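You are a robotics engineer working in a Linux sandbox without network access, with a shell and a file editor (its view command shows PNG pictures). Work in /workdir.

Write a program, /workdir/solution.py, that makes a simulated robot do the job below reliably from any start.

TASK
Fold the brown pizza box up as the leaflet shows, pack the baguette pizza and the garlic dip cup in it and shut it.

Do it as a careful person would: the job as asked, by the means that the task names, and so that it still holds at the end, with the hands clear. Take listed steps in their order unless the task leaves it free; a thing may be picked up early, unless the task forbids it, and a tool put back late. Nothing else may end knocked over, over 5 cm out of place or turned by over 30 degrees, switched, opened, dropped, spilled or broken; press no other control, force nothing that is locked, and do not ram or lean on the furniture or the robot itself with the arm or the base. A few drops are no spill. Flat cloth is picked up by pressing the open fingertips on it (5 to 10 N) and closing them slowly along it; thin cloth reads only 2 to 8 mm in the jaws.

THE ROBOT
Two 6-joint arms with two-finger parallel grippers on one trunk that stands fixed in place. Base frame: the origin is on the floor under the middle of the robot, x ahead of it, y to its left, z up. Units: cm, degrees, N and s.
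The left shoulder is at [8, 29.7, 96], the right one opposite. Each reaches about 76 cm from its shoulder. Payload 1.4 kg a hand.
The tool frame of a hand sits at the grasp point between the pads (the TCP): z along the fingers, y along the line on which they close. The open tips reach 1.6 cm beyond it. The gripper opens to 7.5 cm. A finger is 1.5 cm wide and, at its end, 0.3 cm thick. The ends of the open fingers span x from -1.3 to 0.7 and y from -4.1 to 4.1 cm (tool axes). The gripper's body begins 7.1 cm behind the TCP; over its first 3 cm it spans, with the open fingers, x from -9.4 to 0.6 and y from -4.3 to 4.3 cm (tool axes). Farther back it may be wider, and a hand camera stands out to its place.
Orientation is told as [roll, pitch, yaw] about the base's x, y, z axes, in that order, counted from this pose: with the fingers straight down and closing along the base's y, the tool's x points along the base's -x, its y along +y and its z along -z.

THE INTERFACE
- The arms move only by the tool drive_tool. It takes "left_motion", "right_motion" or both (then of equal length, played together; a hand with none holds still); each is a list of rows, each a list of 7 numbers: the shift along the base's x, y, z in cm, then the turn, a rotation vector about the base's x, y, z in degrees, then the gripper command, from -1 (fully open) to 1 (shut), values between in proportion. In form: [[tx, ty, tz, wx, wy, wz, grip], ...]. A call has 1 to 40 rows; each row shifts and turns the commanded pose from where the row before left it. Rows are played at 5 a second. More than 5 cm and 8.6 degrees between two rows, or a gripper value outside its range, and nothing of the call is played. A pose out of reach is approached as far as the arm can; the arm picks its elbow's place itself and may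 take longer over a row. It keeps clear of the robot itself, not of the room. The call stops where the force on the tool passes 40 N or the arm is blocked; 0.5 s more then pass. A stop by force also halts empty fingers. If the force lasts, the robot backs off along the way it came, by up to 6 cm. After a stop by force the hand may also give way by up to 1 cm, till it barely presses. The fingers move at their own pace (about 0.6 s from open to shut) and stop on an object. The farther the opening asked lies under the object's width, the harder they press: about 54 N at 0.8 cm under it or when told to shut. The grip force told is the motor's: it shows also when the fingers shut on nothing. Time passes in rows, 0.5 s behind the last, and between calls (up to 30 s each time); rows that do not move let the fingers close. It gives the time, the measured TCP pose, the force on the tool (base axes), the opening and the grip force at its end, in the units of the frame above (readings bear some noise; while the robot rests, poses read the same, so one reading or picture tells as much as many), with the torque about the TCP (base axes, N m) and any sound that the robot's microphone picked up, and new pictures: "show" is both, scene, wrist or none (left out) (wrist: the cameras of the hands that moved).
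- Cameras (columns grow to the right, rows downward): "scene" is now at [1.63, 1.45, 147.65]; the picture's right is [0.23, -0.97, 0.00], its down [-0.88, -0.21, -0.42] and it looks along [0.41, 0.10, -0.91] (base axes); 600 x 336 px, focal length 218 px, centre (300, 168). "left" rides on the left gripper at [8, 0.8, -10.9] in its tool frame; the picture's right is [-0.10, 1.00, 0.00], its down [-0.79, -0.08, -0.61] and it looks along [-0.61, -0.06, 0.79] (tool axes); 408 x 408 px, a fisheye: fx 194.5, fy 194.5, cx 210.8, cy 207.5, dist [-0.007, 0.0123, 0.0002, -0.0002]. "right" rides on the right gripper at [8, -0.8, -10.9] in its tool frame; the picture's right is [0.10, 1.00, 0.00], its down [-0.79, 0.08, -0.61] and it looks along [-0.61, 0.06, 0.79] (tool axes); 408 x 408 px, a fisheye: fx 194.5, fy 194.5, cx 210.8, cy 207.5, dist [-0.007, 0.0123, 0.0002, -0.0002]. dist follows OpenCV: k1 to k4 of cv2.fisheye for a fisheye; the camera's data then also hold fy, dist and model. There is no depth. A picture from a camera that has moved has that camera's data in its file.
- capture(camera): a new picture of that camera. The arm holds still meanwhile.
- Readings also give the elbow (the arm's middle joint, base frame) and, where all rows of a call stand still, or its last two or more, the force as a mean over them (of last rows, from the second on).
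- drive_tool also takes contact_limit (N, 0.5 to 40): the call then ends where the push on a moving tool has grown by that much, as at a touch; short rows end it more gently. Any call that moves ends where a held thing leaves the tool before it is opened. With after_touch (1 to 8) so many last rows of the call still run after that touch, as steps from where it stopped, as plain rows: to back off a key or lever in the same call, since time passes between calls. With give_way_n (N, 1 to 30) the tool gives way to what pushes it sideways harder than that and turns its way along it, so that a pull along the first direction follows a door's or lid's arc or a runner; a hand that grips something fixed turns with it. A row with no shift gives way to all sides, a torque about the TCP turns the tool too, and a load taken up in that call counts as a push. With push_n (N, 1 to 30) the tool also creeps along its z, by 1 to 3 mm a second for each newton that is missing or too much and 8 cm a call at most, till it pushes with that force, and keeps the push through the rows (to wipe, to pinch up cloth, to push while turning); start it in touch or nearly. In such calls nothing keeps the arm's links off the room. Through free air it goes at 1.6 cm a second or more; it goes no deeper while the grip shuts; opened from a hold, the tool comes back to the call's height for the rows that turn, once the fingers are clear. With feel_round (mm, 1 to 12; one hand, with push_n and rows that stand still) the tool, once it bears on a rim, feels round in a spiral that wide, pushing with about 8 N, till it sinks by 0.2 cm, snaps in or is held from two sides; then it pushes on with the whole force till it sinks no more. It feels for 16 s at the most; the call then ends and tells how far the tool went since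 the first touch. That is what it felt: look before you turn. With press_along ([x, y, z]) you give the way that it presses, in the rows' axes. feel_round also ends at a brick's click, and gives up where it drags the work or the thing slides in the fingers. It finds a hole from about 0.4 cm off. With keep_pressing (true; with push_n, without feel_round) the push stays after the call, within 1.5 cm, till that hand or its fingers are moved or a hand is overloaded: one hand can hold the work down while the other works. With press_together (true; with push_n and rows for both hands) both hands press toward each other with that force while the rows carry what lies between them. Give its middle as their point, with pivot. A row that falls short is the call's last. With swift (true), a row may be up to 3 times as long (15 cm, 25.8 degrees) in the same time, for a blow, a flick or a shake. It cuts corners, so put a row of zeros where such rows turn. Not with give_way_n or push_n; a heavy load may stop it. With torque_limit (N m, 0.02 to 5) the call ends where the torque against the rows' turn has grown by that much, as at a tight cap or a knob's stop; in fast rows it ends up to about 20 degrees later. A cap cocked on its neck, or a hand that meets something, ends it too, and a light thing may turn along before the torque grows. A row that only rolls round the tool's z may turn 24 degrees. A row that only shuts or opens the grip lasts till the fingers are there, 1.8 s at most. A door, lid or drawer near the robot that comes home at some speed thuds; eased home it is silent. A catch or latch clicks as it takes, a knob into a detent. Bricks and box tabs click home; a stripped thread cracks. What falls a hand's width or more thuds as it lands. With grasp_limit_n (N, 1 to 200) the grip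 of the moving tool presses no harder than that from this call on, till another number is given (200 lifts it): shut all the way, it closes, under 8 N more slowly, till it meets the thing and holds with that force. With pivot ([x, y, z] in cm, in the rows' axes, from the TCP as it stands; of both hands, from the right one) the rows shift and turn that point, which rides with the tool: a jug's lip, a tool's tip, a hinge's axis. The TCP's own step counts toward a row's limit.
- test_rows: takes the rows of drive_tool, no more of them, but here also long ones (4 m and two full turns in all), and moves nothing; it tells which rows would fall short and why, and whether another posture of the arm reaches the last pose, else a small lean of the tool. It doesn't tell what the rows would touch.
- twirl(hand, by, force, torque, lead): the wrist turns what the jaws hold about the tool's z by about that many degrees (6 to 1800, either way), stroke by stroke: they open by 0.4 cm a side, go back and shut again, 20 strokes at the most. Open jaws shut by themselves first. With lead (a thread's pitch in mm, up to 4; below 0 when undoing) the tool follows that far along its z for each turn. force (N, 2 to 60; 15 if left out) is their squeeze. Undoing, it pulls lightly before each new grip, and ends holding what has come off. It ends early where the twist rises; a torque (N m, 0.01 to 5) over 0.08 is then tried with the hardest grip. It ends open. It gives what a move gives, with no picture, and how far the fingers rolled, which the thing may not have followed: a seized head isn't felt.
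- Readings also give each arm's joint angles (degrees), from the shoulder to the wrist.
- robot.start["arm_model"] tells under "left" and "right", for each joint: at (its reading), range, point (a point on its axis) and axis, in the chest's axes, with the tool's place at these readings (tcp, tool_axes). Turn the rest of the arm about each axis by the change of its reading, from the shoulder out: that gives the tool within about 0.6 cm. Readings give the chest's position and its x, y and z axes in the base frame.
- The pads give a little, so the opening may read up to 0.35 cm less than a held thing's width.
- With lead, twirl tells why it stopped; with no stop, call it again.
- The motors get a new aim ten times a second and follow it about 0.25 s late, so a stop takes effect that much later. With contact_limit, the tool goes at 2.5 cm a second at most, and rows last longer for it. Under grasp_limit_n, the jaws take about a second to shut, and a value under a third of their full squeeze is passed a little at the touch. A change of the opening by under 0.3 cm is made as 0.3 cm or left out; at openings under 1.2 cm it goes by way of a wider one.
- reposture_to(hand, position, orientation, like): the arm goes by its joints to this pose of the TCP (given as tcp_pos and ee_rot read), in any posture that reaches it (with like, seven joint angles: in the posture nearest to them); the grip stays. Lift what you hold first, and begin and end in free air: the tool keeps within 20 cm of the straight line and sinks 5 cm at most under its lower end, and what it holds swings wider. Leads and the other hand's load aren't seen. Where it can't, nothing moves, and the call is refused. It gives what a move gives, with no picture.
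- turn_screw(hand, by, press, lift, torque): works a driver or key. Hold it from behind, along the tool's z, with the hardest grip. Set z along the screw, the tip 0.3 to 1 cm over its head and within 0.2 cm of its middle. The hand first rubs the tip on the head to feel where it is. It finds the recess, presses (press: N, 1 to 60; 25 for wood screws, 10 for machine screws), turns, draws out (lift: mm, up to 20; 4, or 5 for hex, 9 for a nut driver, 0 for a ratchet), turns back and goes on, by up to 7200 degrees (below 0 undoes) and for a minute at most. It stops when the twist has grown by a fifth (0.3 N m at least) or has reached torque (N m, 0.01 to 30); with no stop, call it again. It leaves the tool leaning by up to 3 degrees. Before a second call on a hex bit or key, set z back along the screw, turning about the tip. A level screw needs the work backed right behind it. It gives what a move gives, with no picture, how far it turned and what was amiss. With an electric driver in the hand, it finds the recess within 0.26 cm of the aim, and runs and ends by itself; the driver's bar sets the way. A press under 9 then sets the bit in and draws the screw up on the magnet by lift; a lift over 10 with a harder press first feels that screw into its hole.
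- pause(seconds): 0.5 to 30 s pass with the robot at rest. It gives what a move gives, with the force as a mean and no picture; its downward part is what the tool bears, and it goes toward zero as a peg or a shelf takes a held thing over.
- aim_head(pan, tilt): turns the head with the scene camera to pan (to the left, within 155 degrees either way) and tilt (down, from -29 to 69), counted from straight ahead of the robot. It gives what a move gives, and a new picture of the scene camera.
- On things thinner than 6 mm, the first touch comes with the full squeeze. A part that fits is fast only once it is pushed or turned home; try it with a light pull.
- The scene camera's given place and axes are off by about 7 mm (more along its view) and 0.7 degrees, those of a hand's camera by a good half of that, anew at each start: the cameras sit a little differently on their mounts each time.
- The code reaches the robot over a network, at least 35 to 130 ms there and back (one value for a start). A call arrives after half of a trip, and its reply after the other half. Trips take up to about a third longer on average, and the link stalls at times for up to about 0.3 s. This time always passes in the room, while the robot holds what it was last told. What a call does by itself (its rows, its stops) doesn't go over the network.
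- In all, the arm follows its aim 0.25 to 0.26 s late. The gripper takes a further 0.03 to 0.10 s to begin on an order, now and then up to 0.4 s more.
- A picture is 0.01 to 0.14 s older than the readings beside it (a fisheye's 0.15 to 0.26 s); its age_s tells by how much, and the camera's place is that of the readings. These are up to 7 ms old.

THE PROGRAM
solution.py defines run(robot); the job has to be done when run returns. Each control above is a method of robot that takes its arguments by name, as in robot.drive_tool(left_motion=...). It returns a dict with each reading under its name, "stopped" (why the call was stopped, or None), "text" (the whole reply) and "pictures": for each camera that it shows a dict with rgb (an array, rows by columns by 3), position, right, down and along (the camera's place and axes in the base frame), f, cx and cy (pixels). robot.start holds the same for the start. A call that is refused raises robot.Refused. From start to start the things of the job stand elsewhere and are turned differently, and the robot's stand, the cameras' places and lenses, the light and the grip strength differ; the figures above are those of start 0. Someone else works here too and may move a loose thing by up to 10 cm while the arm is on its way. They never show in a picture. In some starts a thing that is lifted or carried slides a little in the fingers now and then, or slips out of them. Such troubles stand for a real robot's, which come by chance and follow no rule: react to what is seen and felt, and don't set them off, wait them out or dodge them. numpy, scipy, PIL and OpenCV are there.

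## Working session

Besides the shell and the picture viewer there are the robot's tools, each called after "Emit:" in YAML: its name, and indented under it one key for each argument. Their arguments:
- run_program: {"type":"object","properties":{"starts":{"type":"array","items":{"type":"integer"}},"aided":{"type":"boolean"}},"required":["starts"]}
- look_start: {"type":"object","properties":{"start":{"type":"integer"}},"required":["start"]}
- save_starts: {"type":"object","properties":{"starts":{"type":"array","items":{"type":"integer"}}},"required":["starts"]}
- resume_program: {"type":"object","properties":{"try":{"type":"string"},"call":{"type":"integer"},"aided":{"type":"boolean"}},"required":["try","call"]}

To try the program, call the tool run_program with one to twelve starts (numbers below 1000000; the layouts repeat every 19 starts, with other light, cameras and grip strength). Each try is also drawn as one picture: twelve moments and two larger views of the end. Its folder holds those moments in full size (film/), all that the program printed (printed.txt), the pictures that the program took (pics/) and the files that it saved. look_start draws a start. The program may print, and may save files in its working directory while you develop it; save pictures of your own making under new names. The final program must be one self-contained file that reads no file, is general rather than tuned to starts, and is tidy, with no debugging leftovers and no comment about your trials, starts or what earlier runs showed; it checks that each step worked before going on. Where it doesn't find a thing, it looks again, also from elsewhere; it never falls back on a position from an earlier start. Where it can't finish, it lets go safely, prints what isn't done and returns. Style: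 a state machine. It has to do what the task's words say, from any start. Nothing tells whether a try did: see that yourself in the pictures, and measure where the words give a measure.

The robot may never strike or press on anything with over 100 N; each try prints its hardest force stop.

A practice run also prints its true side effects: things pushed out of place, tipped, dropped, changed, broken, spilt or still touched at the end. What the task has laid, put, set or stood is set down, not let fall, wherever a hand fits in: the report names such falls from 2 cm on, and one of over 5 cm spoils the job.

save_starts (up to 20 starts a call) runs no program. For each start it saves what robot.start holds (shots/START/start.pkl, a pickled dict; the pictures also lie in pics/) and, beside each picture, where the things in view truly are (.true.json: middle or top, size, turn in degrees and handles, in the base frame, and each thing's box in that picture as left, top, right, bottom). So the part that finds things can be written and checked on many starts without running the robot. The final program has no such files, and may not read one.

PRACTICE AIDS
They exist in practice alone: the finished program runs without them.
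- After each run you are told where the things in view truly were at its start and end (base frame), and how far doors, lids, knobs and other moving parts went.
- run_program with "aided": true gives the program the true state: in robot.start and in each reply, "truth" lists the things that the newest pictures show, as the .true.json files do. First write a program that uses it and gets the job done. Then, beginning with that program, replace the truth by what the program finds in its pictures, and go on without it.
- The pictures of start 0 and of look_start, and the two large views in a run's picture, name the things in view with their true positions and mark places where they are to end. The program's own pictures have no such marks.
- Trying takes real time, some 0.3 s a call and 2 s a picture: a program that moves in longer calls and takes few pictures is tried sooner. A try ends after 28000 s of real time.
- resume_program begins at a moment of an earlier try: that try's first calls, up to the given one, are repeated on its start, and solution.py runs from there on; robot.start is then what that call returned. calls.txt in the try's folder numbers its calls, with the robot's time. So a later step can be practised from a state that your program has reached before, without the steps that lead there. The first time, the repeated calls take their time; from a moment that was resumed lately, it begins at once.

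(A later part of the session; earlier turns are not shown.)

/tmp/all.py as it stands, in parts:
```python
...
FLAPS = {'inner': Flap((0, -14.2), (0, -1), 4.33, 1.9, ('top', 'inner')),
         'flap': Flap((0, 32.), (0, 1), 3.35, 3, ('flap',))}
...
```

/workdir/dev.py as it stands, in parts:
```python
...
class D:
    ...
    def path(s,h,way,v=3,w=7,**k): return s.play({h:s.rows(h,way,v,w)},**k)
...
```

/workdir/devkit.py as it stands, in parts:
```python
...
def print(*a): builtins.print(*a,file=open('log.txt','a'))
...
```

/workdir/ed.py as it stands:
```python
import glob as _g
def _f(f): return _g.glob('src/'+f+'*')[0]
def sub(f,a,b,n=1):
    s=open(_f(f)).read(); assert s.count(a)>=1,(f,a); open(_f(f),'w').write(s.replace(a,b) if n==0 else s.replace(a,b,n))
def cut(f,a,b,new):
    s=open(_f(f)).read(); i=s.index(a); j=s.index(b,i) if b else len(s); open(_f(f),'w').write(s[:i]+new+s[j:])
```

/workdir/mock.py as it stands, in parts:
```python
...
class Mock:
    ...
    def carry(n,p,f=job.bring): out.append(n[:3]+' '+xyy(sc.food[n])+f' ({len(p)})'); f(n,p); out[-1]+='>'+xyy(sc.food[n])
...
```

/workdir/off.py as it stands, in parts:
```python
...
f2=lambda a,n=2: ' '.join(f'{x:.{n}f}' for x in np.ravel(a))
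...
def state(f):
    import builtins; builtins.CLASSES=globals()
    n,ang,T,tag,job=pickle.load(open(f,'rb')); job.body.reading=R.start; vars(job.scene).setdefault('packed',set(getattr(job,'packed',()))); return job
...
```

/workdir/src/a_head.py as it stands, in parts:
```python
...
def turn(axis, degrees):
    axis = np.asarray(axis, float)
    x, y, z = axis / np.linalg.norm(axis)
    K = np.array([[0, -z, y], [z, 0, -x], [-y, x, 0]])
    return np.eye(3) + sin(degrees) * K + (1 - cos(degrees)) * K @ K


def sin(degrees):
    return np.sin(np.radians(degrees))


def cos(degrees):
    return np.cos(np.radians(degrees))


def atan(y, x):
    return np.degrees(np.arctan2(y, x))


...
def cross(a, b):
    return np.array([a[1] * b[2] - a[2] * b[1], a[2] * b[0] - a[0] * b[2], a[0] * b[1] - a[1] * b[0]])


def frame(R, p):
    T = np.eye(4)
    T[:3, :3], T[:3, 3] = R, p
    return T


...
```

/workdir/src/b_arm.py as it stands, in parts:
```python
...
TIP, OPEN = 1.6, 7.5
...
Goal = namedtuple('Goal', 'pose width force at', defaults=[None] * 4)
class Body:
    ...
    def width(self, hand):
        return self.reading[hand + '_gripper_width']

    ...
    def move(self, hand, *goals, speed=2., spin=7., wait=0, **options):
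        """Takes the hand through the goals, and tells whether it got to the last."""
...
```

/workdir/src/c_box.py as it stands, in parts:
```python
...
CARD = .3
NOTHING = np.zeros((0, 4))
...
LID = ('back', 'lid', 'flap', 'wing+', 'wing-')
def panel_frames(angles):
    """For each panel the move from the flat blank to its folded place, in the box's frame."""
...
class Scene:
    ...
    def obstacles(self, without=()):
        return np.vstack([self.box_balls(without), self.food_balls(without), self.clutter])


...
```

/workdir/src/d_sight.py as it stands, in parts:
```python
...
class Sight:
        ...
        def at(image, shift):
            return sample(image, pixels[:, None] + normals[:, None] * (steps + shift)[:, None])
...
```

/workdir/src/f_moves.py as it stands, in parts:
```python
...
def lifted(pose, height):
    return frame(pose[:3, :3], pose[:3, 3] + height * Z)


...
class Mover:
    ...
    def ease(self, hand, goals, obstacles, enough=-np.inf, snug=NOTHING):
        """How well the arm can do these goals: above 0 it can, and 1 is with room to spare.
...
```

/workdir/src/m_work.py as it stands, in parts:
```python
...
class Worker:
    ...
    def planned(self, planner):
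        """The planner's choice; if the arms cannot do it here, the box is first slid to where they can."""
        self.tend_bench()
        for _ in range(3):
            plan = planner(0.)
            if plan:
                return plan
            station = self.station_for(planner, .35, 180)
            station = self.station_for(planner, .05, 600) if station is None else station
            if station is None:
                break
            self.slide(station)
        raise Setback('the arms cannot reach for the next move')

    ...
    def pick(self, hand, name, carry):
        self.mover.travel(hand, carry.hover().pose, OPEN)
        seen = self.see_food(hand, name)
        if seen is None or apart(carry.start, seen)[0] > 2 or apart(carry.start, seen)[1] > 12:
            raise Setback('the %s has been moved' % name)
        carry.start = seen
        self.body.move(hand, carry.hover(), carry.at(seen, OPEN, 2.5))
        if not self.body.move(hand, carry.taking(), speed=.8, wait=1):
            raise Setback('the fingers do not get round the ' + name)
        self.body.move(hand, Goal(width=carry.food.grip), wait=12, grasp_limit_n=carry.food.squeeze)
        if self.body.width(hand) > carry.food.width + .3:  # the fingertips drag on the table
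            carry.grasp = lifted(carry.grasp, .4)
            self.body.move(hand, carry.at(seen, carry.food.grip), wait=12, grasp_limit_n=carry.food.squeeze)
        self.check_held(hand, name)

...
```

```bash
cd /workdir && python3 - <<'E'
from ed import *
sub('m_',"""        if self.body.width(hand) > carry.food.width + .3:  # the fingertips drag on the table
            carry.grasp = lifted(carry.grasp, .4)
            self.body.move(hand, carry.at(seen, carry.food.grip), wait=12, grasp_limit_n=carry.food.squeeze)
""","""        for _ in range(3):
            if self.body.width(hand) > carry.food.grip + .65:  # the fingertips drag on the table
                carry.grasp = lifted(carry.grasp, .4)
                self.body.move(hand, carry.at(seen, carry.food.grip), wait=12, grasp_limit_n=carry.food.squeeze)
""")
E
rm -rf old/src_091 && cp -r src old/src_091
sed -n '1,/^class Arm/p' src/b_arm.py; cat src/f_moves.py
```

```text
# ---------------------------------------------------------------- the arms

SHOULDER = {'left': np.array([6., 30., 96.]), 'right': np.array([6., -30., 96.])}
UPPER, FORE, FORE_BEND, WRIST, HAND_LEN, HAND_OFF = 26.4, 25.22, 13.76, 7.4, 16.62, 4.41
JOINT_STIFFNESS = np.radians([80., 80, 80, 10, 10, 10])  # N m per degree
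TIP, OPEN = 1.6, 7.5
FINGERS_DOWN = np.diag([-1., 1, -1])
CAMERA_AT = np.array([8., 0, -10.9])
SHUT_FINGERS = np.array([(x, s * (.3 + .28 * up), -up) for up in np.arange(0, 4.5, .25)
                         for x in np.linspace(.6, -.6 - .9 * up, 4) for s in (-1, 1)])  # their hull, from the tip
Links = namedtuple('Links', 'tool axes points')


def other(hand):
    return HANDS[hand == 'left']


def joints_of(hand, T):
    """The six joint angles for a tool pose; out of reach, the arm is stretched."""
    R = T[:3, :3]
    W = T[:3, 3] - R @ [HAND_OFF, 0, HAND_LEN] - SHOULDER[hand]
    q1 = atan(W[1], W[0])
    out, side = np.array([cos(q1), sin(q1), 0]), np.array([-sin(q1), cos(q1), 0])
    across = R[:, 2] @ side
    d = unit(R[:, 2] - across * side)
    k = cross(d, side)
    J = W - WRIST * d - 2 * out
    span = np.hypot(J @ out, J[2])
    bend = np.degrees(np.arccos(np.clip((span ** 2 - UPPER ** 2 - FORE ** 2) / (2 * UPPER * FORE), -1, 1)))
    q2 = atan(J @ out, J[2]) - atan(FORE * sin(bend), UPPER + FORE * cos(bend))
    q3 = bend + FORE_BEND
    q4 = 180 - atan(d @ out, -d[2]) - q2 - q3
    q5 = np.degrees(np.arcsin(np.clip(across, -1, 1)))
    q6 = atan(R[:, 1] @ k, -R[:, 0] @ k)
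    return np.array([q1, q2, q3, q4, q5, q6])


def leeway(q):
    """The least margin to a joint's limit or to the stretched elbow."""
    return min(q[2] - FORE_BEND - 8, 175 - q[2], 88 - abs(q[3]), 88 - abs(q[4]), 118 - abs(q[5]))


def links_of(hand, q):
    """The tool pose and the joints' axes at these joint angles."""
    out, side = np.array([cos(q[0]), sin(q[0]), 0]), np.array([-sin(q[0]), cos(q[0]), 0])
    fore, pitch = q[1] + q[2] - FORE_BEND, 180 - q[1] - q[2] - q[3]
    S = SHOULDER[hand] + 2 * out
    E = S + UPPER * (sin(q[1]) * out + cos(q[1]) * Z)
    J = E + FORE * (sin(fore) * out + cos(fore) * Z)
    d = sin(pitch) * out - cos(pitch) * Z
    W, k = J + WRIST * d, cross(d, side)
    z = cos(q[4]) * d + sin(q[4]) * side
    x = -cos(q[5]) * k + sin(q[5]) * cross(k, z)
    tool = frame(np.array([x, cross(z, x), z]).T, W + HAND_OFF * x + HAND_LEN * z)
    return Links(tool, np.array([Z, side, side, side, k, z]), np.array([SHOULDER[hand], S, E, J, W, W]))


def torques(links, force, at):
    return (np.cross(at - links.points, force) * links.axes).sum(1) / 100


def weight_torques(links):
    _, S, E, J, W, _ = links.points
    total = np.zeros(6)
    for weight, at, carried_by in ((10, place(links.tool, [-3.5, 0, -12]), 6), (4, W, 4),
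                                   (10, (E + 2 * J) / 3, 3), (15, (S + 2 * E) / 3, 2)):
        total[:carried_by] += torques(links, -weight * Z, at)[:carried_by]
    return total


class Arm:


# ---------------------------------------------------------------- moving about

class Setback(Exception):
    """A step did not go as planned; the state machine looks again and retries."""


Option = namedtuple('Option', 'hand move cost')  # a move starts from hover(); outline() has goals that stand for all of it


def grip_axes(closing, lean=0., roll=0., flip=1):
    """Tool axes with the fingers down and closing along the level direction `closing`.

    The hand then rolls about that direction and leans towards it; `flip` picks the camera's side.
    """
    along = unit(np.asarray(closing, float))
    aside = cross(Z, along)
    return turn(aside, lean) @ turn(along, roll) @ np.array([flip * aside, flip * along, -Z]).T


def lifted(pose, height):
    return frame(pose[:3, :3], pose[:3, 3] + height * Z)


def between(A, B, t):
    step = t * step_between(A, B)
    return frame(Rotation.from_rotvec(step[3:], degrees=True).as_matrix() @ A[:3, :3], A[:3, 3] + step[:3])


def hand_at(goal):
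    return placed_balls(goal.pose, hand_balls(goal.width))


def taken_by(hand, goal):
    return np.vstack(arm_balls(hand, joints_of(hand, goal.pose), goal.width))


def swept(option):
    """Spheres over all that the arm takes up during a move."""
    return np.vstack([taken_by(option.hand, goal) for goal in option.move.outline()])


class Viewpoint:
    """The open hand's camera looks along `sight` at a target, just beyond the fingertips."""

    def __init__(self, target, distance, sight, yaw):
        R = turn(cross(-Z, sight) + 1e-6 * X, np.degrees(np.arccos(-sight[2]))) @ turn(Z, yaw) @ FINGERS_DOWN @ turn(Y, 10)
        self.pose = frame(R, target - distance * sight - R @ CAMERA_AT)

    def outline(self):
        return [Goal(self.pose, OPEN)]


class Mover:
    """Judges poses and takes a hand through free air."""
    PARKED = {'left': np.array([50., -10, 100, 70, 0, 0]), 'right': np.array([-50., -10, 100, 70, 0, 0])}
    PACE = np.array([3, 3, 4, 6, 6, 8])  # joint steps of a route
    ARCHES = ((0, 0, 0), (0, 0, 3), (0, 0, 6), (5, 0, 4), (0, 5, 3), (0, 0, 10), (0, 9, 5), (8, 0, 10), (-8, 0, 10), (0, 14, 8),
              (0, 0, 15), (-6, 10, 14), (0, 0, 20), (-12, 0, 20), (-6, 0, 26))  # ahead, to the arm's own side and up

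    def __init__(self, body, scene):
        self.body, self.scene = body, scene
        self.busy = set()

    def clearance(self, hand, q, width, obstacles):
        """Free space round the arm; the fingers may come down to the table."""
        balls = np.vstack(arm_balls(hand, q, width))
        bulky = balls[balls[:, 3] > 1]
        return min(gap(balls, obstacles), (bulky[:, 2] - bulky[:, 3]).min() - self.scene.table)

    def ease(self, hand, goals, obstacles, enough=-np.inf, snug=NOTHING):
        """How well the arm can do these goals: above 0 it can, and 1 is with room to spare.

        The fingers may come close to what is `snug`.
        """
        arm, worst = self.body.arms[hand], 1.
        for goal in goals:
            free = arm.command(goal.pose)
            loaded = free if goal.force is None else arm.command(goal.pose, goal.force, goal.at)
            worst = min(worst, (leeway(free) - 1) / 12, (leeway(loaded) - 1) / 12, (23 - abs(loaded - free).max()) / 3)
            if worst > enough:
                q = joints_of(hand, goal.pose)
                worst = min(worst, (self.clearance(hand, q, goal.width, obstacles) - .3) / 1.5,
                            4 * gap(arm_balls(hand, q, goal.width)[0], snug),
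                            body_gap(hand, free, goal.width) / 1.5, body_gap(hand, loaded, goal.width) / 1.5)
            if worst <= enough:
                break
        return worst

    def choose(self, options, obstacles, snug=NOTHING, least=0.):
        """The option with the most ease less its cost, or None where none can be done."""
        best, best_score = None, -np.inf
        taken = np.vstack([obstacles] + [self.body.balls(hand) + [0, 0, 0, 1] for hand in self.busy])
        for option in sorted(options, key=lambda option: option.cost):
            if 1 - option.cost <= best_score:
                break
            ease = self.ease(option.hand, option.move.outline(), taken, max(best_score + option.cost, least), snug)
            if ease > least and ease - option.cost > best_score:
                best, best_score = option, ease - option.cost
        return best

    def way(self, hand, pose):
        """How many steps the arm is from a pose."""
        return abs((joints_of(hand, pose) - joints_of(hand, self.body.aim[hand])) / self.PACE).max()

    def _arches(self, hand, start, end):
        """Routes of joint angles from start to end, the lowest first."""
        for out, aside, rise in self.ARCHES:
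            corners = [start]
            for q in (start, end) if rise else ():
                high = joints_of(hand, frame(np.eye(3), [out, aside * np.sign(SHOULDER[hand][1]), rise]) @ links_of(hand, q).tool)
                high[2], high[3] = max(high[2], FORE_BEND + 12), np.clip(high[3], -85, 85)
                corners.append(high)
            corners.append(end)
            yield [a + (b - a) * t for a, b in zip(corners, corners[1:])
                   for t in np.linspace(0, 1, int((abs(b - a) / self.PACE).max()) + 2)[1:]]

    def _route(self, hand, start, end, width, obstacles, wary):
        """The poses of the lowest arch that is clear. It may be as tight as its ends only near them, if that can be had."""
        @cache
        def margins(q):
            pose = links_of(hand, q).tool
            return pose, np.array([self.clearance(hand, q, width, obstacles), pose[2, 3] - self.scene.table,
                                   body_gap(hand, self.body.arms[hand].command(pose), width)])

        def clear(q, room, growth):
            pose, has = margins(q)
            near_ends = [tight - .3 + growth * np.linalg.norm((pose - at)[:3, 3])
                         for at, tight in map(margins, (tuple(start), tuple(end)))]
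            return (has >= np.min([(room, 6, .5 + wary), *near_ends], 0)).all()

        routes = [[tuple(q) for q in route] for route in self._arches(hand, start, end)]
        for room, growth in ((3, .4), (3, .1), (3, 0), (2, 0), (1.3, 0)):
            for route in routes:
                if all(clear(q, room, growth) for q in route):
                    return [margins(q)[0] for q in route]
        return None

    def travel(self, hand, pose, width=None, may_shoo=True):
        """Takes the hand through free air to a pose, moving the other arm aside if it is idle and in the way."""
        body, end = self.body, joints_of(hand, pose)
        may_shoo = may_shoo and other(hand) not in self.busy
        for attempt in range(4):
            obstacles = np.vstack([self.scene.obstacles(), body.balls(other(hand))])
            span = max(body.width(hand), width or 0)
            route = None
            if gap(np.vstack(arm_balls(hand, end, span)), body.balls(other(hand))) > (5 if may_shoo else .3):
                route = self._route(hand, body.joints(hand), end, span, obstacles, attempt)
            if route is None and may_shoo:
                self.park(other(hand))
                may_shoo = False
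                continue
            if route is None:
                raise Setback('no free way for the %s hand' % hand)
            if body.move(hand, *[Goal(step, width) for step in route], speed=4.5, spin=8.4, wait=2) and not body.strayed(hand):
                return
        raise Setback('the %s hand does not get to its place' % hand)

    def make_way(self, option):
        """Parks the other arm if it is idle and near to what this move takes up."""
        idle = other(option.hand)
        if idle not in self.busy and gap(swept(option), self.body.balls(idle)) < 5:
            self.park(idle)

    def park(self, hand):
        pose = links_of(hand, self.PARKED[hand]).tool
        if self.way(hand, pose) > 2:
            self.travel(hand, pose, may_shoo=False)


# ---------------------------------------------------------------- holding and sliding the box

def tip_goal(R, tip, force=None, width=0.):
    return Goal(frame(R, tip - TIP * R[:, 2]), width, force, tip)


class Press:
    """The lowest edge of the shut fingertips bears with a force on a spot of the box."""

    def __init__(self, box, R, spot, force):
        self.box, self.R, self.spot, self.force = box, R, spot, force
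        end = SHUT_FINGERS[:8] @ R.T
        self.edge = end[end[:, 2] < end[:, 2].min() + .15].mean(0)

    def goal(self, lift=0., force=None):
        return tip_goal(self.R, place(self.box, self.spot) - self.edge + lift * Z, force)

    def bearing(self, pose):
        """Where on the box a hand in this pose bears."""
        return place(inverse(self.box), place(pose, [0, 0, TIP]) + self.edge)

    def hover(self):
        return self.goal(6)

    def landing(self):
        return [self.goal(1), self.goal(), self.goal(force=self.force)]

    def leaving(self):
        return [self.goal(), self.hover()]

    def outline(self):
        return [self.hover(), self.landing()[-1]]


class Slide:
    """Both open fingertips press on the box's floor and draw it over the table.

    They can turn it only while it glides, so a short way with much turn is lengthened by loops.
    """
    PRESS, DRAG, LOOP = 17., .35, 1.5

    def __init__(self, start, end, spot, yaw, roll, spread):
        self.spread, self.grip = spread, frame(grip_axes(turn(Z, yaw) @ Y, 0, roll), [*spot, CARD])
        shift, spin = apart(start, end)
        self.loops = min(int(np.ceil(max(.6 * spin - shift - 1.5, 0) / 9)), 3)
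        lag = np.clip(step_between(start, end)[5], -3, 3)
        self.start, self.end = start @ self.grip, end @ self.grip @ frame(turn(self.grip[2, :3], lag), 0 * Z)

    def tips(self, t):
        phase = 360 * self.loops * t
        return frame(np.eye(3), self.LOOP * np.array([1 - cos(phase), sin(phase), 0])) @ between(self.start, self.end, t)

    def goal(self, t, press=0., drag=0., lift=0.):
        tips, way = lifted(self.tips(t), lift), (self.tips(t + .005) - self.tips(t - .005))[:3, 3] * 100
        return tip_goal(tips[:3, :3], tips[:3, 3], press * (drag * way / max(np.linalg.norm(way), 1) - Z), self.spread)

    def box_at(self, t):
        return self.tips(t) @ inverse(self.grip)

    def hover(self):
        return self.goal(0, lift=6.5)

    def landing(self):
        return [self.goal(0, lift=1), self.goal(0), self.goal(0, self.PRESS)]

    def drawing(self):
        return [self.goal(t, self.PRESS, self.DRAG) for t in np.linspace(0, 1, 9 + 12 * self.loops)]

    def leaving(self):
        return [self.goal(1, self.PRESS / 2), self.goal(1), self.goal(1, lift=6.5)]

    def outline(self):
        return [self.hover(), *self.drawing()[::4], self.leaving()[-1]]
```

```bash
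cd /workdir && sed -n 110,214p src/m_work.py; grep -h "^===" runs/088_start{85,86,87,89}/log.txt | cut -c1-200
```

```text
    # Holding the box

    def own_side(self, hand):
        """The ways from the box to this hand's end of it and to its shoulder."""
        box = self.scene.box
        return [(1 if hand == 'left' else -1) * box[:3, 1], unit((SHOULDER[hand] - box[:3, 3]) * [1, 1, 0])]

    def plan_hold(self, hand, spots, force, avoid, least, leans=(20, 35), without=()):
        """A way to hold the box down at one of the spots that keeps off the spheres `avoid`."""
        presses = [(Press(self.scene.box, R, spot, force), cost + .1 * k)
                   for k, spot in enumerate(spots) for R, cost in free_axes(self.own_side(hand), leans)]
        options = [Option(hand, press, cost + max(3 - room, 0) / 2) for press, cost in presses
                   for room in [gap(taken_by(hand, press.landing()[-1]), avoid)] if room > .8]
        return self.mover.choose(options, self.scene.obstacles(without), least=least)

    def hold(self, option):
        """Puts a hand on the box; tells whether the box was still in its place for that."""
        hand, press = option.hand, option.move
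        if not self.approach(option):
            return False
        press.box, self.holding[hand] = self.scene.box, press
        self.mover.busy.add(hand)
        self.body.move(hand, press.hover(), press.landing()[0], speed=2.5)
        if not self.body.move(hand, *press.landing()[1:], speed=.7, wait=1):
            raise Setback('the %s hand cannot hold the box down' % hand)
        if self.body.pose(hand)[2, 3] < press.goal().pose[2, 3] - 1.5:
            raise Setback('the %s hand has slipped off the box' % hand)
        return True

    def reseat(self, hand):
        """Sets a holding hand down anew if it has come to rest beside its spot."""
        press = self.holding[hand]
        spot = press.spot
        for _ in range(2):
            off = (press.bearing(self.body.pose(hand)) - spot) * [1, 1, 0]
            if abs(off[1]) < .25:
                return
            self.body.move(hand, press.goal(), press.goal(1))
            press.spot = press.spot - off
            self.body.move(hand, *press.landing(), speed=.7, wait=1)

    def set_up(self, planner):
        """Plans a move with a hold, puts the one hand on the box and the other over its place; gives the move's option."""
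        for _ in range(4):
            option, hold = self.planned(planner)
            if self.hold(hold) and self.approach(option):
                return option
            self.let_go()
        raise Setback('the box does not stay in its place')

    def let_go(self, hands=HANDS):
        for hand in filter(self.holding.get, hands):
            self.body.move(hand, *self.holding.pop(hand).leaving())
            self.mover.busy.discard(hand)

    # Placing the box

    def plan_slide(self, station):
        scene = self.scene
        aboard = np.vstack([scene.box_balls(), scene.food_balls(scene.loose())])
        lid = scene.box_balls(set(PANELS) - set(LID))
        spots = [(0, 4), (0, 0), (3, 4), (-3, 4)]
        if scene.packed:
            spots = [(u, v) for u in (0, 3, -3, 5.5, -5.5) for v in (4, 0, -3, -5.5, 6)]
        slides = [(Slide(scene.box, station, (u, v), yaw, roll, spread),
                   abs(roll) / 60 + abs(v - 4) / 30 + abs(u) / 15 + (OPEN - spread) / 5)
                  for u, v in spots for yaw in range(-120, 121, 30) for roll in (0, 15, -15, 30) for spread in (OPEN, 3.5)]
        options = [Option(hand, slide, cost) for slide, cost in slides if gap(hand_at(slide.goal(0)), aboard) > .4
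                   for hand in HANDS if all(gap(taken_by(hand, goal), lid) > 1.5 for goal in (slide.hover(), slide.goal(0)))]
        return self.mover.choose(options, np.vstack([scene.food_balls(scene.packed), scene.clutter]))

    @staticmethod
    def near_enough(box, station, slack=1.):
        shift, spin = apart(box, station)
        return shift < 1.2 * slack and spin < 3.5 * slack

    def slide(self, station):
        """Draws the box to a station, after taking the food out of its way."""
        for _ in range(4):
            shift, spin = apart(self.scene.box, station)
            self.clear(station)
            if self.near_enough(self.scene.box, station):
                return
            option = self.plan_slide(station) or self.plan_slide(between(self.scene.box, station, .5))
            if option is None:
                raise Setback('cannot slide the box')
            hand, slide = option.hand, option.move
            if not self.approach(option):
                continue
            slide.start = self.scene.box @ slide.grip
            self.body.move(hand, slide.landing()[0], speed=2.5)
            if self.body.move(hand, *slide.landing()[1:], speed=.7, wait=1):
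                self.body.move(hand, *slide.drawing(), speed=1, spin=2, wait=2)
            self.body.move(hand, *slide.leaving(), wait=1)
            self.sight.box_may_move(1 + shift / 10, 2 + spin / 5, slide.box_at(1))
            if not self.look('scene') and not self.look(hand):
                raise Setback('lost sight of the box')
            self.look(hand)

    def stations(self, count=180):
        """Places for the box, the nearest to its present one first."""
        here = self.scene.box
        return Layout(self.scene).stations(np.r_[here[:2, 3], atan(here[1, 0], here[0, 0])], count)

    def tend_bench(self):
=== make_room at #23 t=60 #23 
=== raise_sides at #43 t=105 #43 
=== fold_ears at #165 t=414 #165 
=== roll_front at #255 t=656 #255 
=== crease_lid at #309 t=777 #309 
=== raise_back at #560 t=1358 #560 
=== pack at #588 t=1437 #588 back=38 lid=2 flap=63
=== shut at #635 t=1579 #635 
=== done at #655 t=1648 #655 
=== make_room at #23 t=58 #23 
=== raise_sides at #59 t=147 #59 
=== fold_ears at #181 t=455 #181 
=== roll_front at #264 t=683 #264 
=== crease_lid at #349 t=879 #349 
=== raise_back at #558 t=1338 #558 
=== pack at #597 t=1454 #597 back=38 lid=3 flap=61
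=== shut at #644 t=1592 #644 
=== done at #665 t=1662 #665 
=== make_room at #23 t=52 #23 
=== raise_sides at #73 t=192 #73 
=== fold_ears at #186 t=468 #186 
=== roll_front at #267 t=672 #267 
=== crease_lid at #346 t=873 #346 
=== raise_back at #516 t=1250 #516 
=== pack at #563 t=1379 #563 back=39 lid=3 flap=66
=== pack at #595 t=1478 #595 
=== shut at #621 t=1558 #621 
=== done at #645 t=1634 #645 
=== make_room at #23 t=60 #23 
=== raise_sides at #43 t=109 #43 
=== fold_ears at #157 t=398 #157 
=== roll_front at #237 t=608 #237 
=== crease_lid at #288 t=731 #288 
=== raise_back at #475 t=1156 #475 
=== pack at #503 t=1239 #503 back=38 flap=68
=== shut at #550 t=1379 #550 
=== done at #570 t=1451 #570 
```

```bash
cd /workdir && cat src/h_ears.py | sed -n 1,25p; sed -n 1,60p src/i_front.py | head -50; grep -h "^=== \(crease_lid\|pack\)" runs/088_*/log.txt | cut -c1-40 | tr '\n' ';'; ls runs/088_* -d; ls runs/088_start85/state*
```

```text
# ---------------------------------------------------------------- the ears


def free_axes(towards, leans):
    """Tool axes for shut fingers, leaning towards each of some level directions, with a cost for the lean."""
    for direction in towards:
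        for lean in leans:
            for yaw in range(0, 360, 30):
                yield turn(cross(Z, direction), lean) @ grip_axes(turn(Z, yaw) @ Y), lean / 100


def blend(R0, R1, t):
    return Rotation.from_rotvec(np.clip(t, 0, 1) * Rotation.from_matrix(R1 @ R0.T).as_rotvec()).as_matrix() @ R0


class EarSweep:
    """Shut fingertips take an ear round its crease, turning from the axes R0 to R1 on the way.

    At first they must push low and far out, or the soft side tips inwards and the ear digs into the card.
    """
    SPLAYED = -14.  # how an ear stands before it is folded
    MOST_TIPPING = .72



# ---------------------------------------------------------------- the front wall

class Roll:
    """One hand raises the front wall and rolls the inner wall over it.

    Shut fingers slip under the inner wall's lifted edge and sweep it up. The jaws then open, so
    that one finger backs the front wall while the other turns the inner wall down against it.
    """
    RAISED = 16.  # from this angle on, a finger gets behind the front wall itself
    HELD = .7  # the opening to ask for that holds the doubled wall lightly

    def __init__(self, scene, u, roll):
        self.box, self.u, self.roll = scene.box, u, roll
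        self.front, self.over = scene.angles['front'], max(scene.angles['top'] + scene.angles['inner'], 38)
        self.flat = self.front < self.RAISED

    def goal(self, tip, lean, width=0., force=(0, 0), opening=None):
        """The inner fingertip at (v, z) = `tip`, the hand leaning outwards."""
        R = grip_axes(self.box[:3, 1], -lean, self.roll)
        at = place(self.box, [self.u, *tip])
        return Goal(frame(R, at - R[:, 1] * width / 2 - TIP * R[:, 2]), width if opening is None else opening,
                    self.box[:3, :3] @ [0, *force], at)

    @staticmethod
    def on_inner_wall(front, over, off, radius=2.2):
        """A point `off` outside the inner wall, and the way to push there."""
        top = min(.78 * over, 90)
        point = np.array([-9.55, CARD / 2])
        for length, bend in ((4.32, front), (.68, front + top), (radius, front + over)):
            point = point + length * np.array([-cos(bend), sin(bend)])
        push = np.array([sin(front + over), cos(front + over)])
        return point - off * push, push

    def turned(self, pose, width):
        """How far the inner wall is turned over if the inner fingertip rests on it."""
        tip, overs = place(inverse(self.box) @ pose, [0, width / 2, TIP])[1:], np.arange(10., 185, 2)
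        behind = [(tip - point) @ push for point, push in (self.on_inner_wall(91, over, .25) for over in overs)]
        return overs[np.argmin(np.abs(behind))]

    def backing(self, front, clear=0., push=0.):
        """The outer fingertip is `clear` off the front wall, and the inner one over the inner wall."""
        ray, normal = np.array([-cos(front), sin(front)]), np.array([sin(front), cos(front)])
        return self.goal([-9.55, CARD / 2] + 3 * ray - (clear + CARD / 2) * normal + 6 * cos(45), 45, 6., push * normal)

    def hover(self):
        return self.goal((-20.2, 7), 45) if self.flat else Goal(lifted(self.backing(90, 6).pose, 3), 6.)

    def landing(self):
=== crease_lid at #314 t=783 #314 ;=== pack at #520 t=1269 #520 back=38 lid;=== crease_lid at #328 t=832 #328 ;=== pack at #542 t=1349 #542 back=39 lid;=== crease_lid at #327 t=802 #327 ;=== pack at #581 t=1409 #581 back=38 lid;=== crease_lid at #309 t=777 #309 ;=== pack at #588 t=1437 #588 back=38 lid;=== crease_lid at #349 t=879 #349 ;=== pack at #597 t=1454 #597 back=38 lid;=== crease_lid at #346 t=873 #346 ;=== pack at #563 t=1379 #563 back=39 lid;=== pack at #595 t=1478 #595 ;=== crease_lid at #288 t=731 #288 ;=== pack at #503 t=1239 #503 back=38 fla;=== crease_lid at #293 t=724 #293 ;=== pack at #497 t=1196 #497 flap=63 lid;=== crease_lid at #413 t=1049 #413 top=7;=== pack at #737 t=1786 #737 back=38 fla;=== crease_lid at #361 t=874 #361 ;=== pack at #608 t=1448 #608 flap=62 lid;=== crease_lid at #343 t=832 #343 ;=== pack at #534 t=1286 #534 back=38 fla;=== crease_lid at #312 t=773 #312 ;=== pack at #514 t=1243 #514 back=39 lid;runs/088_start82
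runs/088_start83
runs/088_start84
runs/088_start85
runs/088_start86
runs/088_start87
runs/088_start89
runs/088_start90
runs/088_start91
runs/088_start92
runs/088_start96
runs/088_start97
runs/088_start85/state_165.pkl
runs/088_start85/state_23.pkl
runs/088_start85/state_255.pkl
runs/088_start85/state_309.pkl
runs/088_start85/state_43.pkl
runs/088_start85/state_560.pkl
runs/088_start85/state_588.pkl
runs/088_start85/state_635.pkl
runs/088_start85/state_655.pkl
```

```bash
cd /workdir && cat > /tmp/reach.py <<'E'
import sys; sys.path.insert(0,'.')
from off import *
import re
def first_pack(d):
    n=[re.search(r'#(\d+)',l)[1] for l in open(d+'/log.txt') if l.startswith('=== pack')][0]
    return state(f'{d}/state_{n}.pkl')
def lidframe(scene,opened):
    lid=3+max(opened-40,0)/5
    return scene.box@panel_frames({**scene.angles,'back':opened-lid,'lid':lid})['lid']
def pose(scene,name,opened,bend,tilt,flip,along,r):
    f=FLAPS[name]; out=np.array([*f.outward,0.]); d=-Y if name!='flap' else X
    w=cos(bend)*out+sin(bend)*Z; n=cos(bend)*Z-sin(bend)*out
    z=cos(tilt)*d-sin(tilt)*w; x=-flip*(cos(tilt)*w+sin(tilt)*d)
    tip=np.array([*f.middle,CARD/2])-along*d+r*w
    return lidframe(scene,opened)@frame(np.array([x,cross(z,x),z]).T,tip-TIP*z)
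if __name__=='__main__':
  for d in ['runs/088_start85','runs/088_start86','runs/088_start89']:
    job=first_pack(d); sc=job.scene; print(d,f2([sc.box[0,3],sc.box[1,3],atan(sc.box[1,0],sc.box[0,0])],1))
    obst=sc.obstacles(LID)
    for name,flip,tilts,along,bends in (('wing+',1,(0,15,30),4.5,(-45,-25,0,30,60,90,110)),('wing-',-1,(42,52,62,75),3,(-45,-25,0,30,60,90,110)),('flap',1,(45,65,90),0,(20,50,80,105,125)),('flap',-1,(45,65,90),0,(20,50,80,105,125))):
        for tilt in tilts:
            print(name,flip,tilt,' | '.join(f'a{a}: '+' '.join(f"{min(job.mover.ease('left',[Goal(pose(sc,name,a,b,tilt,flip,along,1.6),2.)],obst),1)*10:3.0f}" for b in bends) for a in (25,40,60,85)))
E
python3 /tmp/reach.py
```

```text
runs/088_start85 38.5 14.1 3.3
wing+ 1 0 a25: -23 -24 -25 -27 -26 -23 -41 | a40:  -8 -14 -13  -7  -1  -6 -24 | a60:   8   6   6   7  10  10  -4 | a85:  10   8   7   7  10  10  10
wing+ 1 15 a25: -36 -35 -32 -28 -21 -10 -25 | a40: -28 -27 -25 -22  -3   4 -11 | a60: -20 -21 -20 -18   3  10   5 | a85:  -6 -17 -18 -18  -6  10  10
wing+ 1 30 a25: -47 -43 -37 -29 -21   1 -12 | a40: -39 -37 -32 -26  -7  10  -2 | a60: -30 -30 -28 -24  -7  10  10 | a85: -23 -25 -26 -25 -22   4  10
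wing- -1 42 a25: -33 -24 -29 -18  10  10  10 | a40: -21 -21 -21  -0  10  10  10 | a60: -19 -21  -4   3  10  10  10 | a85:  10  -4  -5  10  10  -9 -21
wing- -1 52 a25: -44 -34 -34 -21  10  10  10 | a40: -28 -31 -21  -2  10  10  10 | a60: -21 -21 -17   8  10  10   4 | a85:  -3  -1  -1   9   5 -17 -27
wing- -1 62 a25: -52 -34 -34 -21  10  10  10 | a40: -43 -34 -21 -13  10  10  10 | a60: -23 -21 -21  -0  10   8  -3 | a85: -16 -18 -13  -9  -7 -25 -32
wing- -1 75 a25: -80 -49 -34 -21  10  10  10 | a40: -42 -51 -21 -21  10  10  10 | a60: -53 -34 -21 -19  10  -4 -11 | a85: -14 -21 -21 -21 -24 -35 -39
flap 1 45 a25:  10  10  10  10   7 | a40:  10  10  10  10   9 | a60:  10  10  10  10 -35 | a85:  10  10   7 -66 -80
flap 1 65 a25:  10  10  10  10  10 | a40:  10  10  10  10  10 | a60:  10  10  10  10 -42 | a85:  10  10 -10 -48 -65
flap 1 90 a25:   1  10  10  10  10 | a40:   9  10  10  10   4 | a60:  10  10   6 -14 -40 | a85:   4 -10 -33 -55 -66
flap -1 45 a25: -23 -26 -23 -16 -25 | a40: -32 -31 -25 -14 -26 | a60: -44 -40 -31  -9 -53 | a85: -44 -45 -37 -48 -96
flap -1 65 a25: -10 -22 -29 -30 -27 | a40: -22 -32 -37 -39 -35 | a60: -40 -49 -46 -26 -23 | a85: -38 -25  -5 -32 -46
flap -1 90 a25:  -6 -23 -38 -53 -37 | a40: -18 -35 -52 -33  -8 | a60: -39 -48 -25  -8 -25 | a85: -35 -16 -24 -38 -48
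runs/088_start86 37.9 13.2 6.9
wing+ 1 0 a25: -25 -24 -25 -20 -13 -19 -38 | a40:   1  -1  -1   1   4  -1 -19 | a60:  10  10  10  10  10  10   2 | a85:  10   9   8   8  10  10  10
wing+ 1 15 a25: -37 -36 -33 -29  -9  -5 -21 | a40: -29 -28 -27 -19   1   9  -6 | a60:  -8 -17 -21  -9   5  10  10 | a85:  -2 -13 -20 -20  -6   8  10
wing+ 1 30 a25: -48 -44 -39 -31  -8   5  -7 | a40: -40 -38 -34 -28  -3  10   4 | a60: -31 -31 -30 -26  -5  10  10 | a85: -25 -27 -28 -27 -25   1  10
wing- -1 42 a25: -34 -34 -34 -13   5  10  10 | a40: -25 -28 -21 -13  10  10  10 | a60: -21 -21 -19  10  10  10   3 | a85:   7 -20   5  10   5 -17 -28
wing- -1 52 a25: -44 -34 -34 -19   3  10  10 | a40: -34 -34 -21  -5  10  10  10 | a60: -21 -21 -14  10  10   7  -3 | a85:  -4 -13   4   8  -5 -24 -33
wing- -1 62 a25: -51 -35 -34 -21   2  10  10 | a40: -43 -34 -21  -9  10  10  10 | a60: -34 -21 -21   1  10  -1 -10 | a85: -21 -18 -14 -11 -16 -31 -37
wing- -1 75 a25: -79 -51 -34 -21   1  10  10 | a40: -43 -47 -22 -22  10  10   7 | a60: -52 -34 -40 -19   0 -13 -18 | a85: -21 -24 -21 -21 -32 -40 -43
flap 1 45 a25:  -7  -3  -0   1  -0 | a40:  10  10  10   7   2 | a60:  10  10  10   7 -54 | a85:  10  10   7 -53 -70
flap 1 65 a25:   6  10  10  10  10 | a40:  10  10  10  10   8 | a60:  10  10  10   8 -36 | a85:  10   9 -19 -49 -64
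flap 1 90 a25:   5  10  10  10  10 | a40:  10  10  10  10  -3 | a60:  10  10   1 -19 -41 | a85:   1 -15 -38 -58 -68
flap -1 45 a25: -27 -31 -29 -22 -28 | a40: -38 -37 -33 -23 -17 | a60: -52 -49 -45 -31 -68 | a85: -33 -30  -9 -35 -52
flap -1 65 a25: -13 -27 -35 -40 -41 | a40: -27 -38 -46 -51 -38 | a60: -48 -47 -32  -7 -20 | a85: -28 -15 -13 -33 -46
flap -1 90 a25:  -9 -27 -45 -44 -25 | a40: -22 -41 -44 -23   1 | a60: -45 -40 -17 -13 -27 | a85: -28 -11 -28 -42 -50
runs/088_start89 40.5 14.6 -0.2
wing+ 1 0 a25: -26 -26 -27 -29 -31 -32 -41 | a40: -18 -18 -19 -20 -21  -8 -25 | a60:  -6 -12 -12  -6   1   7  -6 | a85:   2  -2  -6  -3   3   9  10
wing+ 1 15 a25: -39 -37 -34 -30 -26 -10 -26 | a40: -30 -29 -27 -24 -20   3 -12 | a60: -22 -22 -21 -19 -10  10   2 | a85: -18 -19 -19 -18 -17   6  10
wing+ 1 30 a25: -49 -45 -40 -31 -23  -0 -13 | a40: -41 -39 -35 -28 -20  10  -3 | a60: -32 -32 -30 -25 -19  10   9 | a85: -25 -27 -28 -26 -23   1  10
wing- -1 42 a25: -33 -21 -21 -14  10  10  10 | a40: -13 -20 -21   9  10  10  10 | a60:   5 -18  -1  10  10  10  10 | a85:  10  10   3  10  10  -3 -17
wing- -1 52 a25: -43 -28 -21 -20  10  10  10 | a40: -28 -21 -21  -1  10  10  10 | a60:   1 -21 -16  10  10  10   7 | a85:   9  -1   3   9  10 -11 -23
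wing- -1 62 a25: -52 -35 -30 -20  10  10  10 | a40: -46 -24 -21 -12  10  10  10 | a60: -16 -21 -21  -1  10  10   1 | a85:   4 -18 -14  -9   5 -20 -29
wing- -1 75 a25: -81 -51 -31 -16  10  10  10 | a40: -40 -42 -21 -14  10  10  10 | a60: -47 -19 -21 -13  10   3  -7 | a85:   7 -16 -21 -15 -14 -32 -37
flap 1 45 a25:  10  10  10  10  10 | a40:  10  10  10  10  10 | a60:  10  10  10  10 -24 | a85:  10  10   8 -51 -66
flap 1 65 a25:  10  10  10  10  10 | a40:  10  10  10  10  10 | a60:  10  10  10   9 -78 | a85:  10  10  -3 -57 -75
flap 1 90 a25: -11  10  10  10  10 | a40:   1  10  10  10   7 | a60:   7  10   6 -14 -48 | a85:   1 -11 -37 -63 -75
flap -1 45 a25: -28 -28 -24 -15 -13 | a40: -35 -31 -23 -11 -17 | a60: -43 -36 -24  -1 -39 | a85: -51 -48 -31 -59 -78
flap -1 65 a25: -13 -23 -28 -27 -21 | a40: -23 -31 -34 -31 -17 | a60: -39 -44 -48 -53 -61 | a85: -44 -35 -10 -39 -57
flap -1 90 a25:  -7 -23 -37 -48 -45 | a40: -19 -34 -49 -40 -16 | a60: -37 -52 -32  -8 -31 | a85: -40 -21 -25 -43 -54
```

```bash
cd /workdir && cat > /tmp/reach2.py <<'E'
import sys; sys.path.insert(0,'/tmp'); sys.path.insert(0,'.')
from reach import *
job=first_pack('runs/088_start89'); sc=job.scene; sc.clutter=NOTHING; sc.food={}
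for x,y,yaw in ((36,15,2),(40,15,2),(45,16,-1),(45,12,10),(39,21,-2),(39,20,15),(38,8,0)):
    sc.box=frame(turn(Z,yaw),[x,y,74]); obst=sc.obstacles(LID); print('BOX',x,y,yaw)
    for name,flip,tilts in (('wing+',1,(-20,-10,0)),('wing-',-1,(22,32,42,52))):
        for tilt in tilts:
            e=lambda a,bs: min(min(job.mover.ease('left',[Goal(pose(sc,name,a,b,tilt,flip,4.3,1.8),3.)],obst),1) for b in bs)*10
            A=(40,50,60,70,80,90,100)
            print(f'  {name} {tilt:3d} roll',' '.join(f'{e(a,(0,30,60,95)):3.0f}' for a in A),'  squeeze',' '.join(f'{e(a,(-40,-20,0)):3.0f}' for a in A))
E
python3 /tmp/reach2.py
```

```text
BOX 36 15 2
  wing+ -20 roll -32 -19  -6   6  10  10  10   squeeze  10  10  10  10  10  10  10
  wing+ -10 roll -22 -10   1  10  10  10  10   squeeze   7  10  10  10  10  10  10
  wing+   0 roll -13  -2   5   8   9   7   2   squeeze -12  -0   5   8   9   7   2
  wing-  22 roll  -5   3  -1  -7  -6  -4 -16   squeeze -21 -21   5  -7  -6   1   9
  wing-  32 roll -15  -9  -9 -23 -22 -11 -23   squeeze -21 -21 -11 -23 -22 -15  -5
  wing-  42 roll -21 -20 -14 -33 -32 -19 -29   squeeze -26 -21 -21 -33 -32 -28 -19
  wing-  52 roll -21 -21 -11 -26 -28 -26 -35   squeeze -34 -33 -21 -26 -28 -29 -25
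BOX 40 15 2
  wing+ -20 roll -33 -17  -4   4   9  10   9   squeeze  10  10  10  10  10  10  10
  wing+ -10 roll -19  -7   3   9  10  10   7   squeeze   1  10  10  10  10  10   9
  wing+   0 roll -20 -15  -5  -1  -0  -4 -12   squeeze -18 -15  -5  -1  -0  -4 -12
  wing-  22 roll  -5  10  10  10  10  -1 -12   squeeze -21  -3  10  10  10  10  10
  wing-  32 roll -15   5  10  -0   1  -8 -19   squeeze -21 -18  -5  -0   1   8  10
  wing-  42 roll -21  -8   3  -8  -8 -15 -26   squeeze -21 -21 -14  -8  -8  -2   4
  wing-  52 roll -21 -21  -7  -7 -10 -22 -33   squeeze -21 -21 -21 -15  -7  -4  -1
BOX 45 16 -1
  wing+ -20 roll -39 -30 -23 -18  -6  -3  -5   squeeze  -8  10  10  10  10  10  10
  wing+ -10 roll -30 -23 -18  -8  -8  -8  -8   squeeze -10  -8  -8  -8  -8  -8  -8
  wing+   0 roll -22 -18 -13 -11 -10 -10 -12   squeeze -18 -14 -11 -10  -9  -9 -10
  wing-  22 roll  10  10  10  10  10   7  -4   squeeze   0  10  10  10  10  10  10
  wing-  32 roll   8  10  10  10  10   0 -11   squeeze  -2  10  10  10  10  10  10
  wing-  42 roll   1   5  10  10   5  -7 -19   squeeze  -8   5  10  10  10  10  10
  wing-  52 roll  -2  -2   3  10  -2 -15 -27   squeeze -20  -2   3   9  10  10  10
BOX 45 12 10
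  wing+ -20 roll -19  -3   8  10  10   9   1   squeeze  10  10  10  10  10  10   4
  wing+ -10 roll  -7   5  10  10  10   5 -11   squeeze  10  10  10  10  10   6 -10
  wing+   0 roll -12  -2   0  -3  -8 -10 -13   squeeze -12  -2   0  -3  -8 -10 -13
  wing-  22 roll  -5  10  10   9  -2 -11 -20   squeeze -17  -2  10  10  10  10  10
  wing-  32 roll -16   6  10   3  -7 -17 -25   squeeze -21 -18   1  10  10  10  10
  wing-  42 roll -21  -7   8  -3 -13 -22 -31   squeeze -21 -21 -11   5  10  10  10
  wing-  52 roll -21 -20  -6  -9 -19 -28 -36   squeeze -21 -21 -21  -9   6  10  10
BOX 39 21 -2
  wing+ -20 roll -44 -37 -20  -7   1   7  10   squeeze  -4  10  10  10  10  10  10
  wing+ -10 roll -35 -23  -8   1   6   9  10   squeeze -17 -12   2  10  10  10  10
  wing+   0 roll -28 -21 -16 -13  -6  -2  -2   squeeze -23 -19 -15 -13  -6  -2  -2
  wing-  22 roll  -4  10  10  10  10  10   1   squeeze -13  -1  10  10  10  10  10
  wing-  32 roll -15   6  10  10  10   3  -7   squeeze -21 -17   1  10  10   3   1
  wing-  42 roll -21  -7   8   7   6  -7 -16   squeeze -21 -21 -11   1   6  -7 -10
  wing-  52 roll -21 -21  -7   2   3 -10 -25   squeeze -23 -21 -21 -11   1  -9 -12
BOX 39 20 15
  wing+ -20 roll -30 -16  -3   9  10  10  10   squeeze  10  10  10  10  10  10  10
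  wing+ -10 roll -19  -7   5  10  10  10  10   squeeze  10  10  10  10  10  10  10
  wing+   0 roll -10   1   8  10  10   7   1   squeeze  -5   3   8  10  10   7   1
  wing-  22 roll  -9  -2  -6 -13  -3  -8 -19   squeeze -21 -21  -6 -13  -4   2  10
  wing-  32 roll -15 -15 -19 -29 -17 -15 -25   squeeze -34 -21 -19 -29 -19 -15   3
  wing-  42 roll -21 -21 -23 -36 -24 -22 -31   squeeze -34 -26 -23 -36 -27 -28 -10
  wing-  52 roll -21 -21 -15 -25 -19 -28 -37   squeeze -34 -34 -21 -25 -22 -29 -17
BOX 38 8 0
  wing+ -20 roll -25  -9   4  10  10  10  10   squeeze  10  10  10  10  10  10  10
  wing+ -10 roll -12   1  10  10  10  10   5   squeeze  10  10  10  10  10  10   5
  wing+   0 roll  -3   4   7   7   5  -3 -13   squeeze  -3   4   7   7   5  -2 -13
  wing-  22 roll  -6   6  -2   4  -0 -11 -21   squeeze -21  -8  -2   4  10  10  10
  wing-  32 roll -16  -2 -13  -6  -6 -17 -26   squeeze -21 -18 -13  -6  -3  10  10
  wing-  42 roll -21  -7 -14  -9 -13 -23 -32   squeeze -21 -21 -19  -9 -10   2  10
  wing-  52 roll -21 -21  -6  -8 -19 -29 -37   squeeze -21 -21 -21 -21  -7   0  10
```

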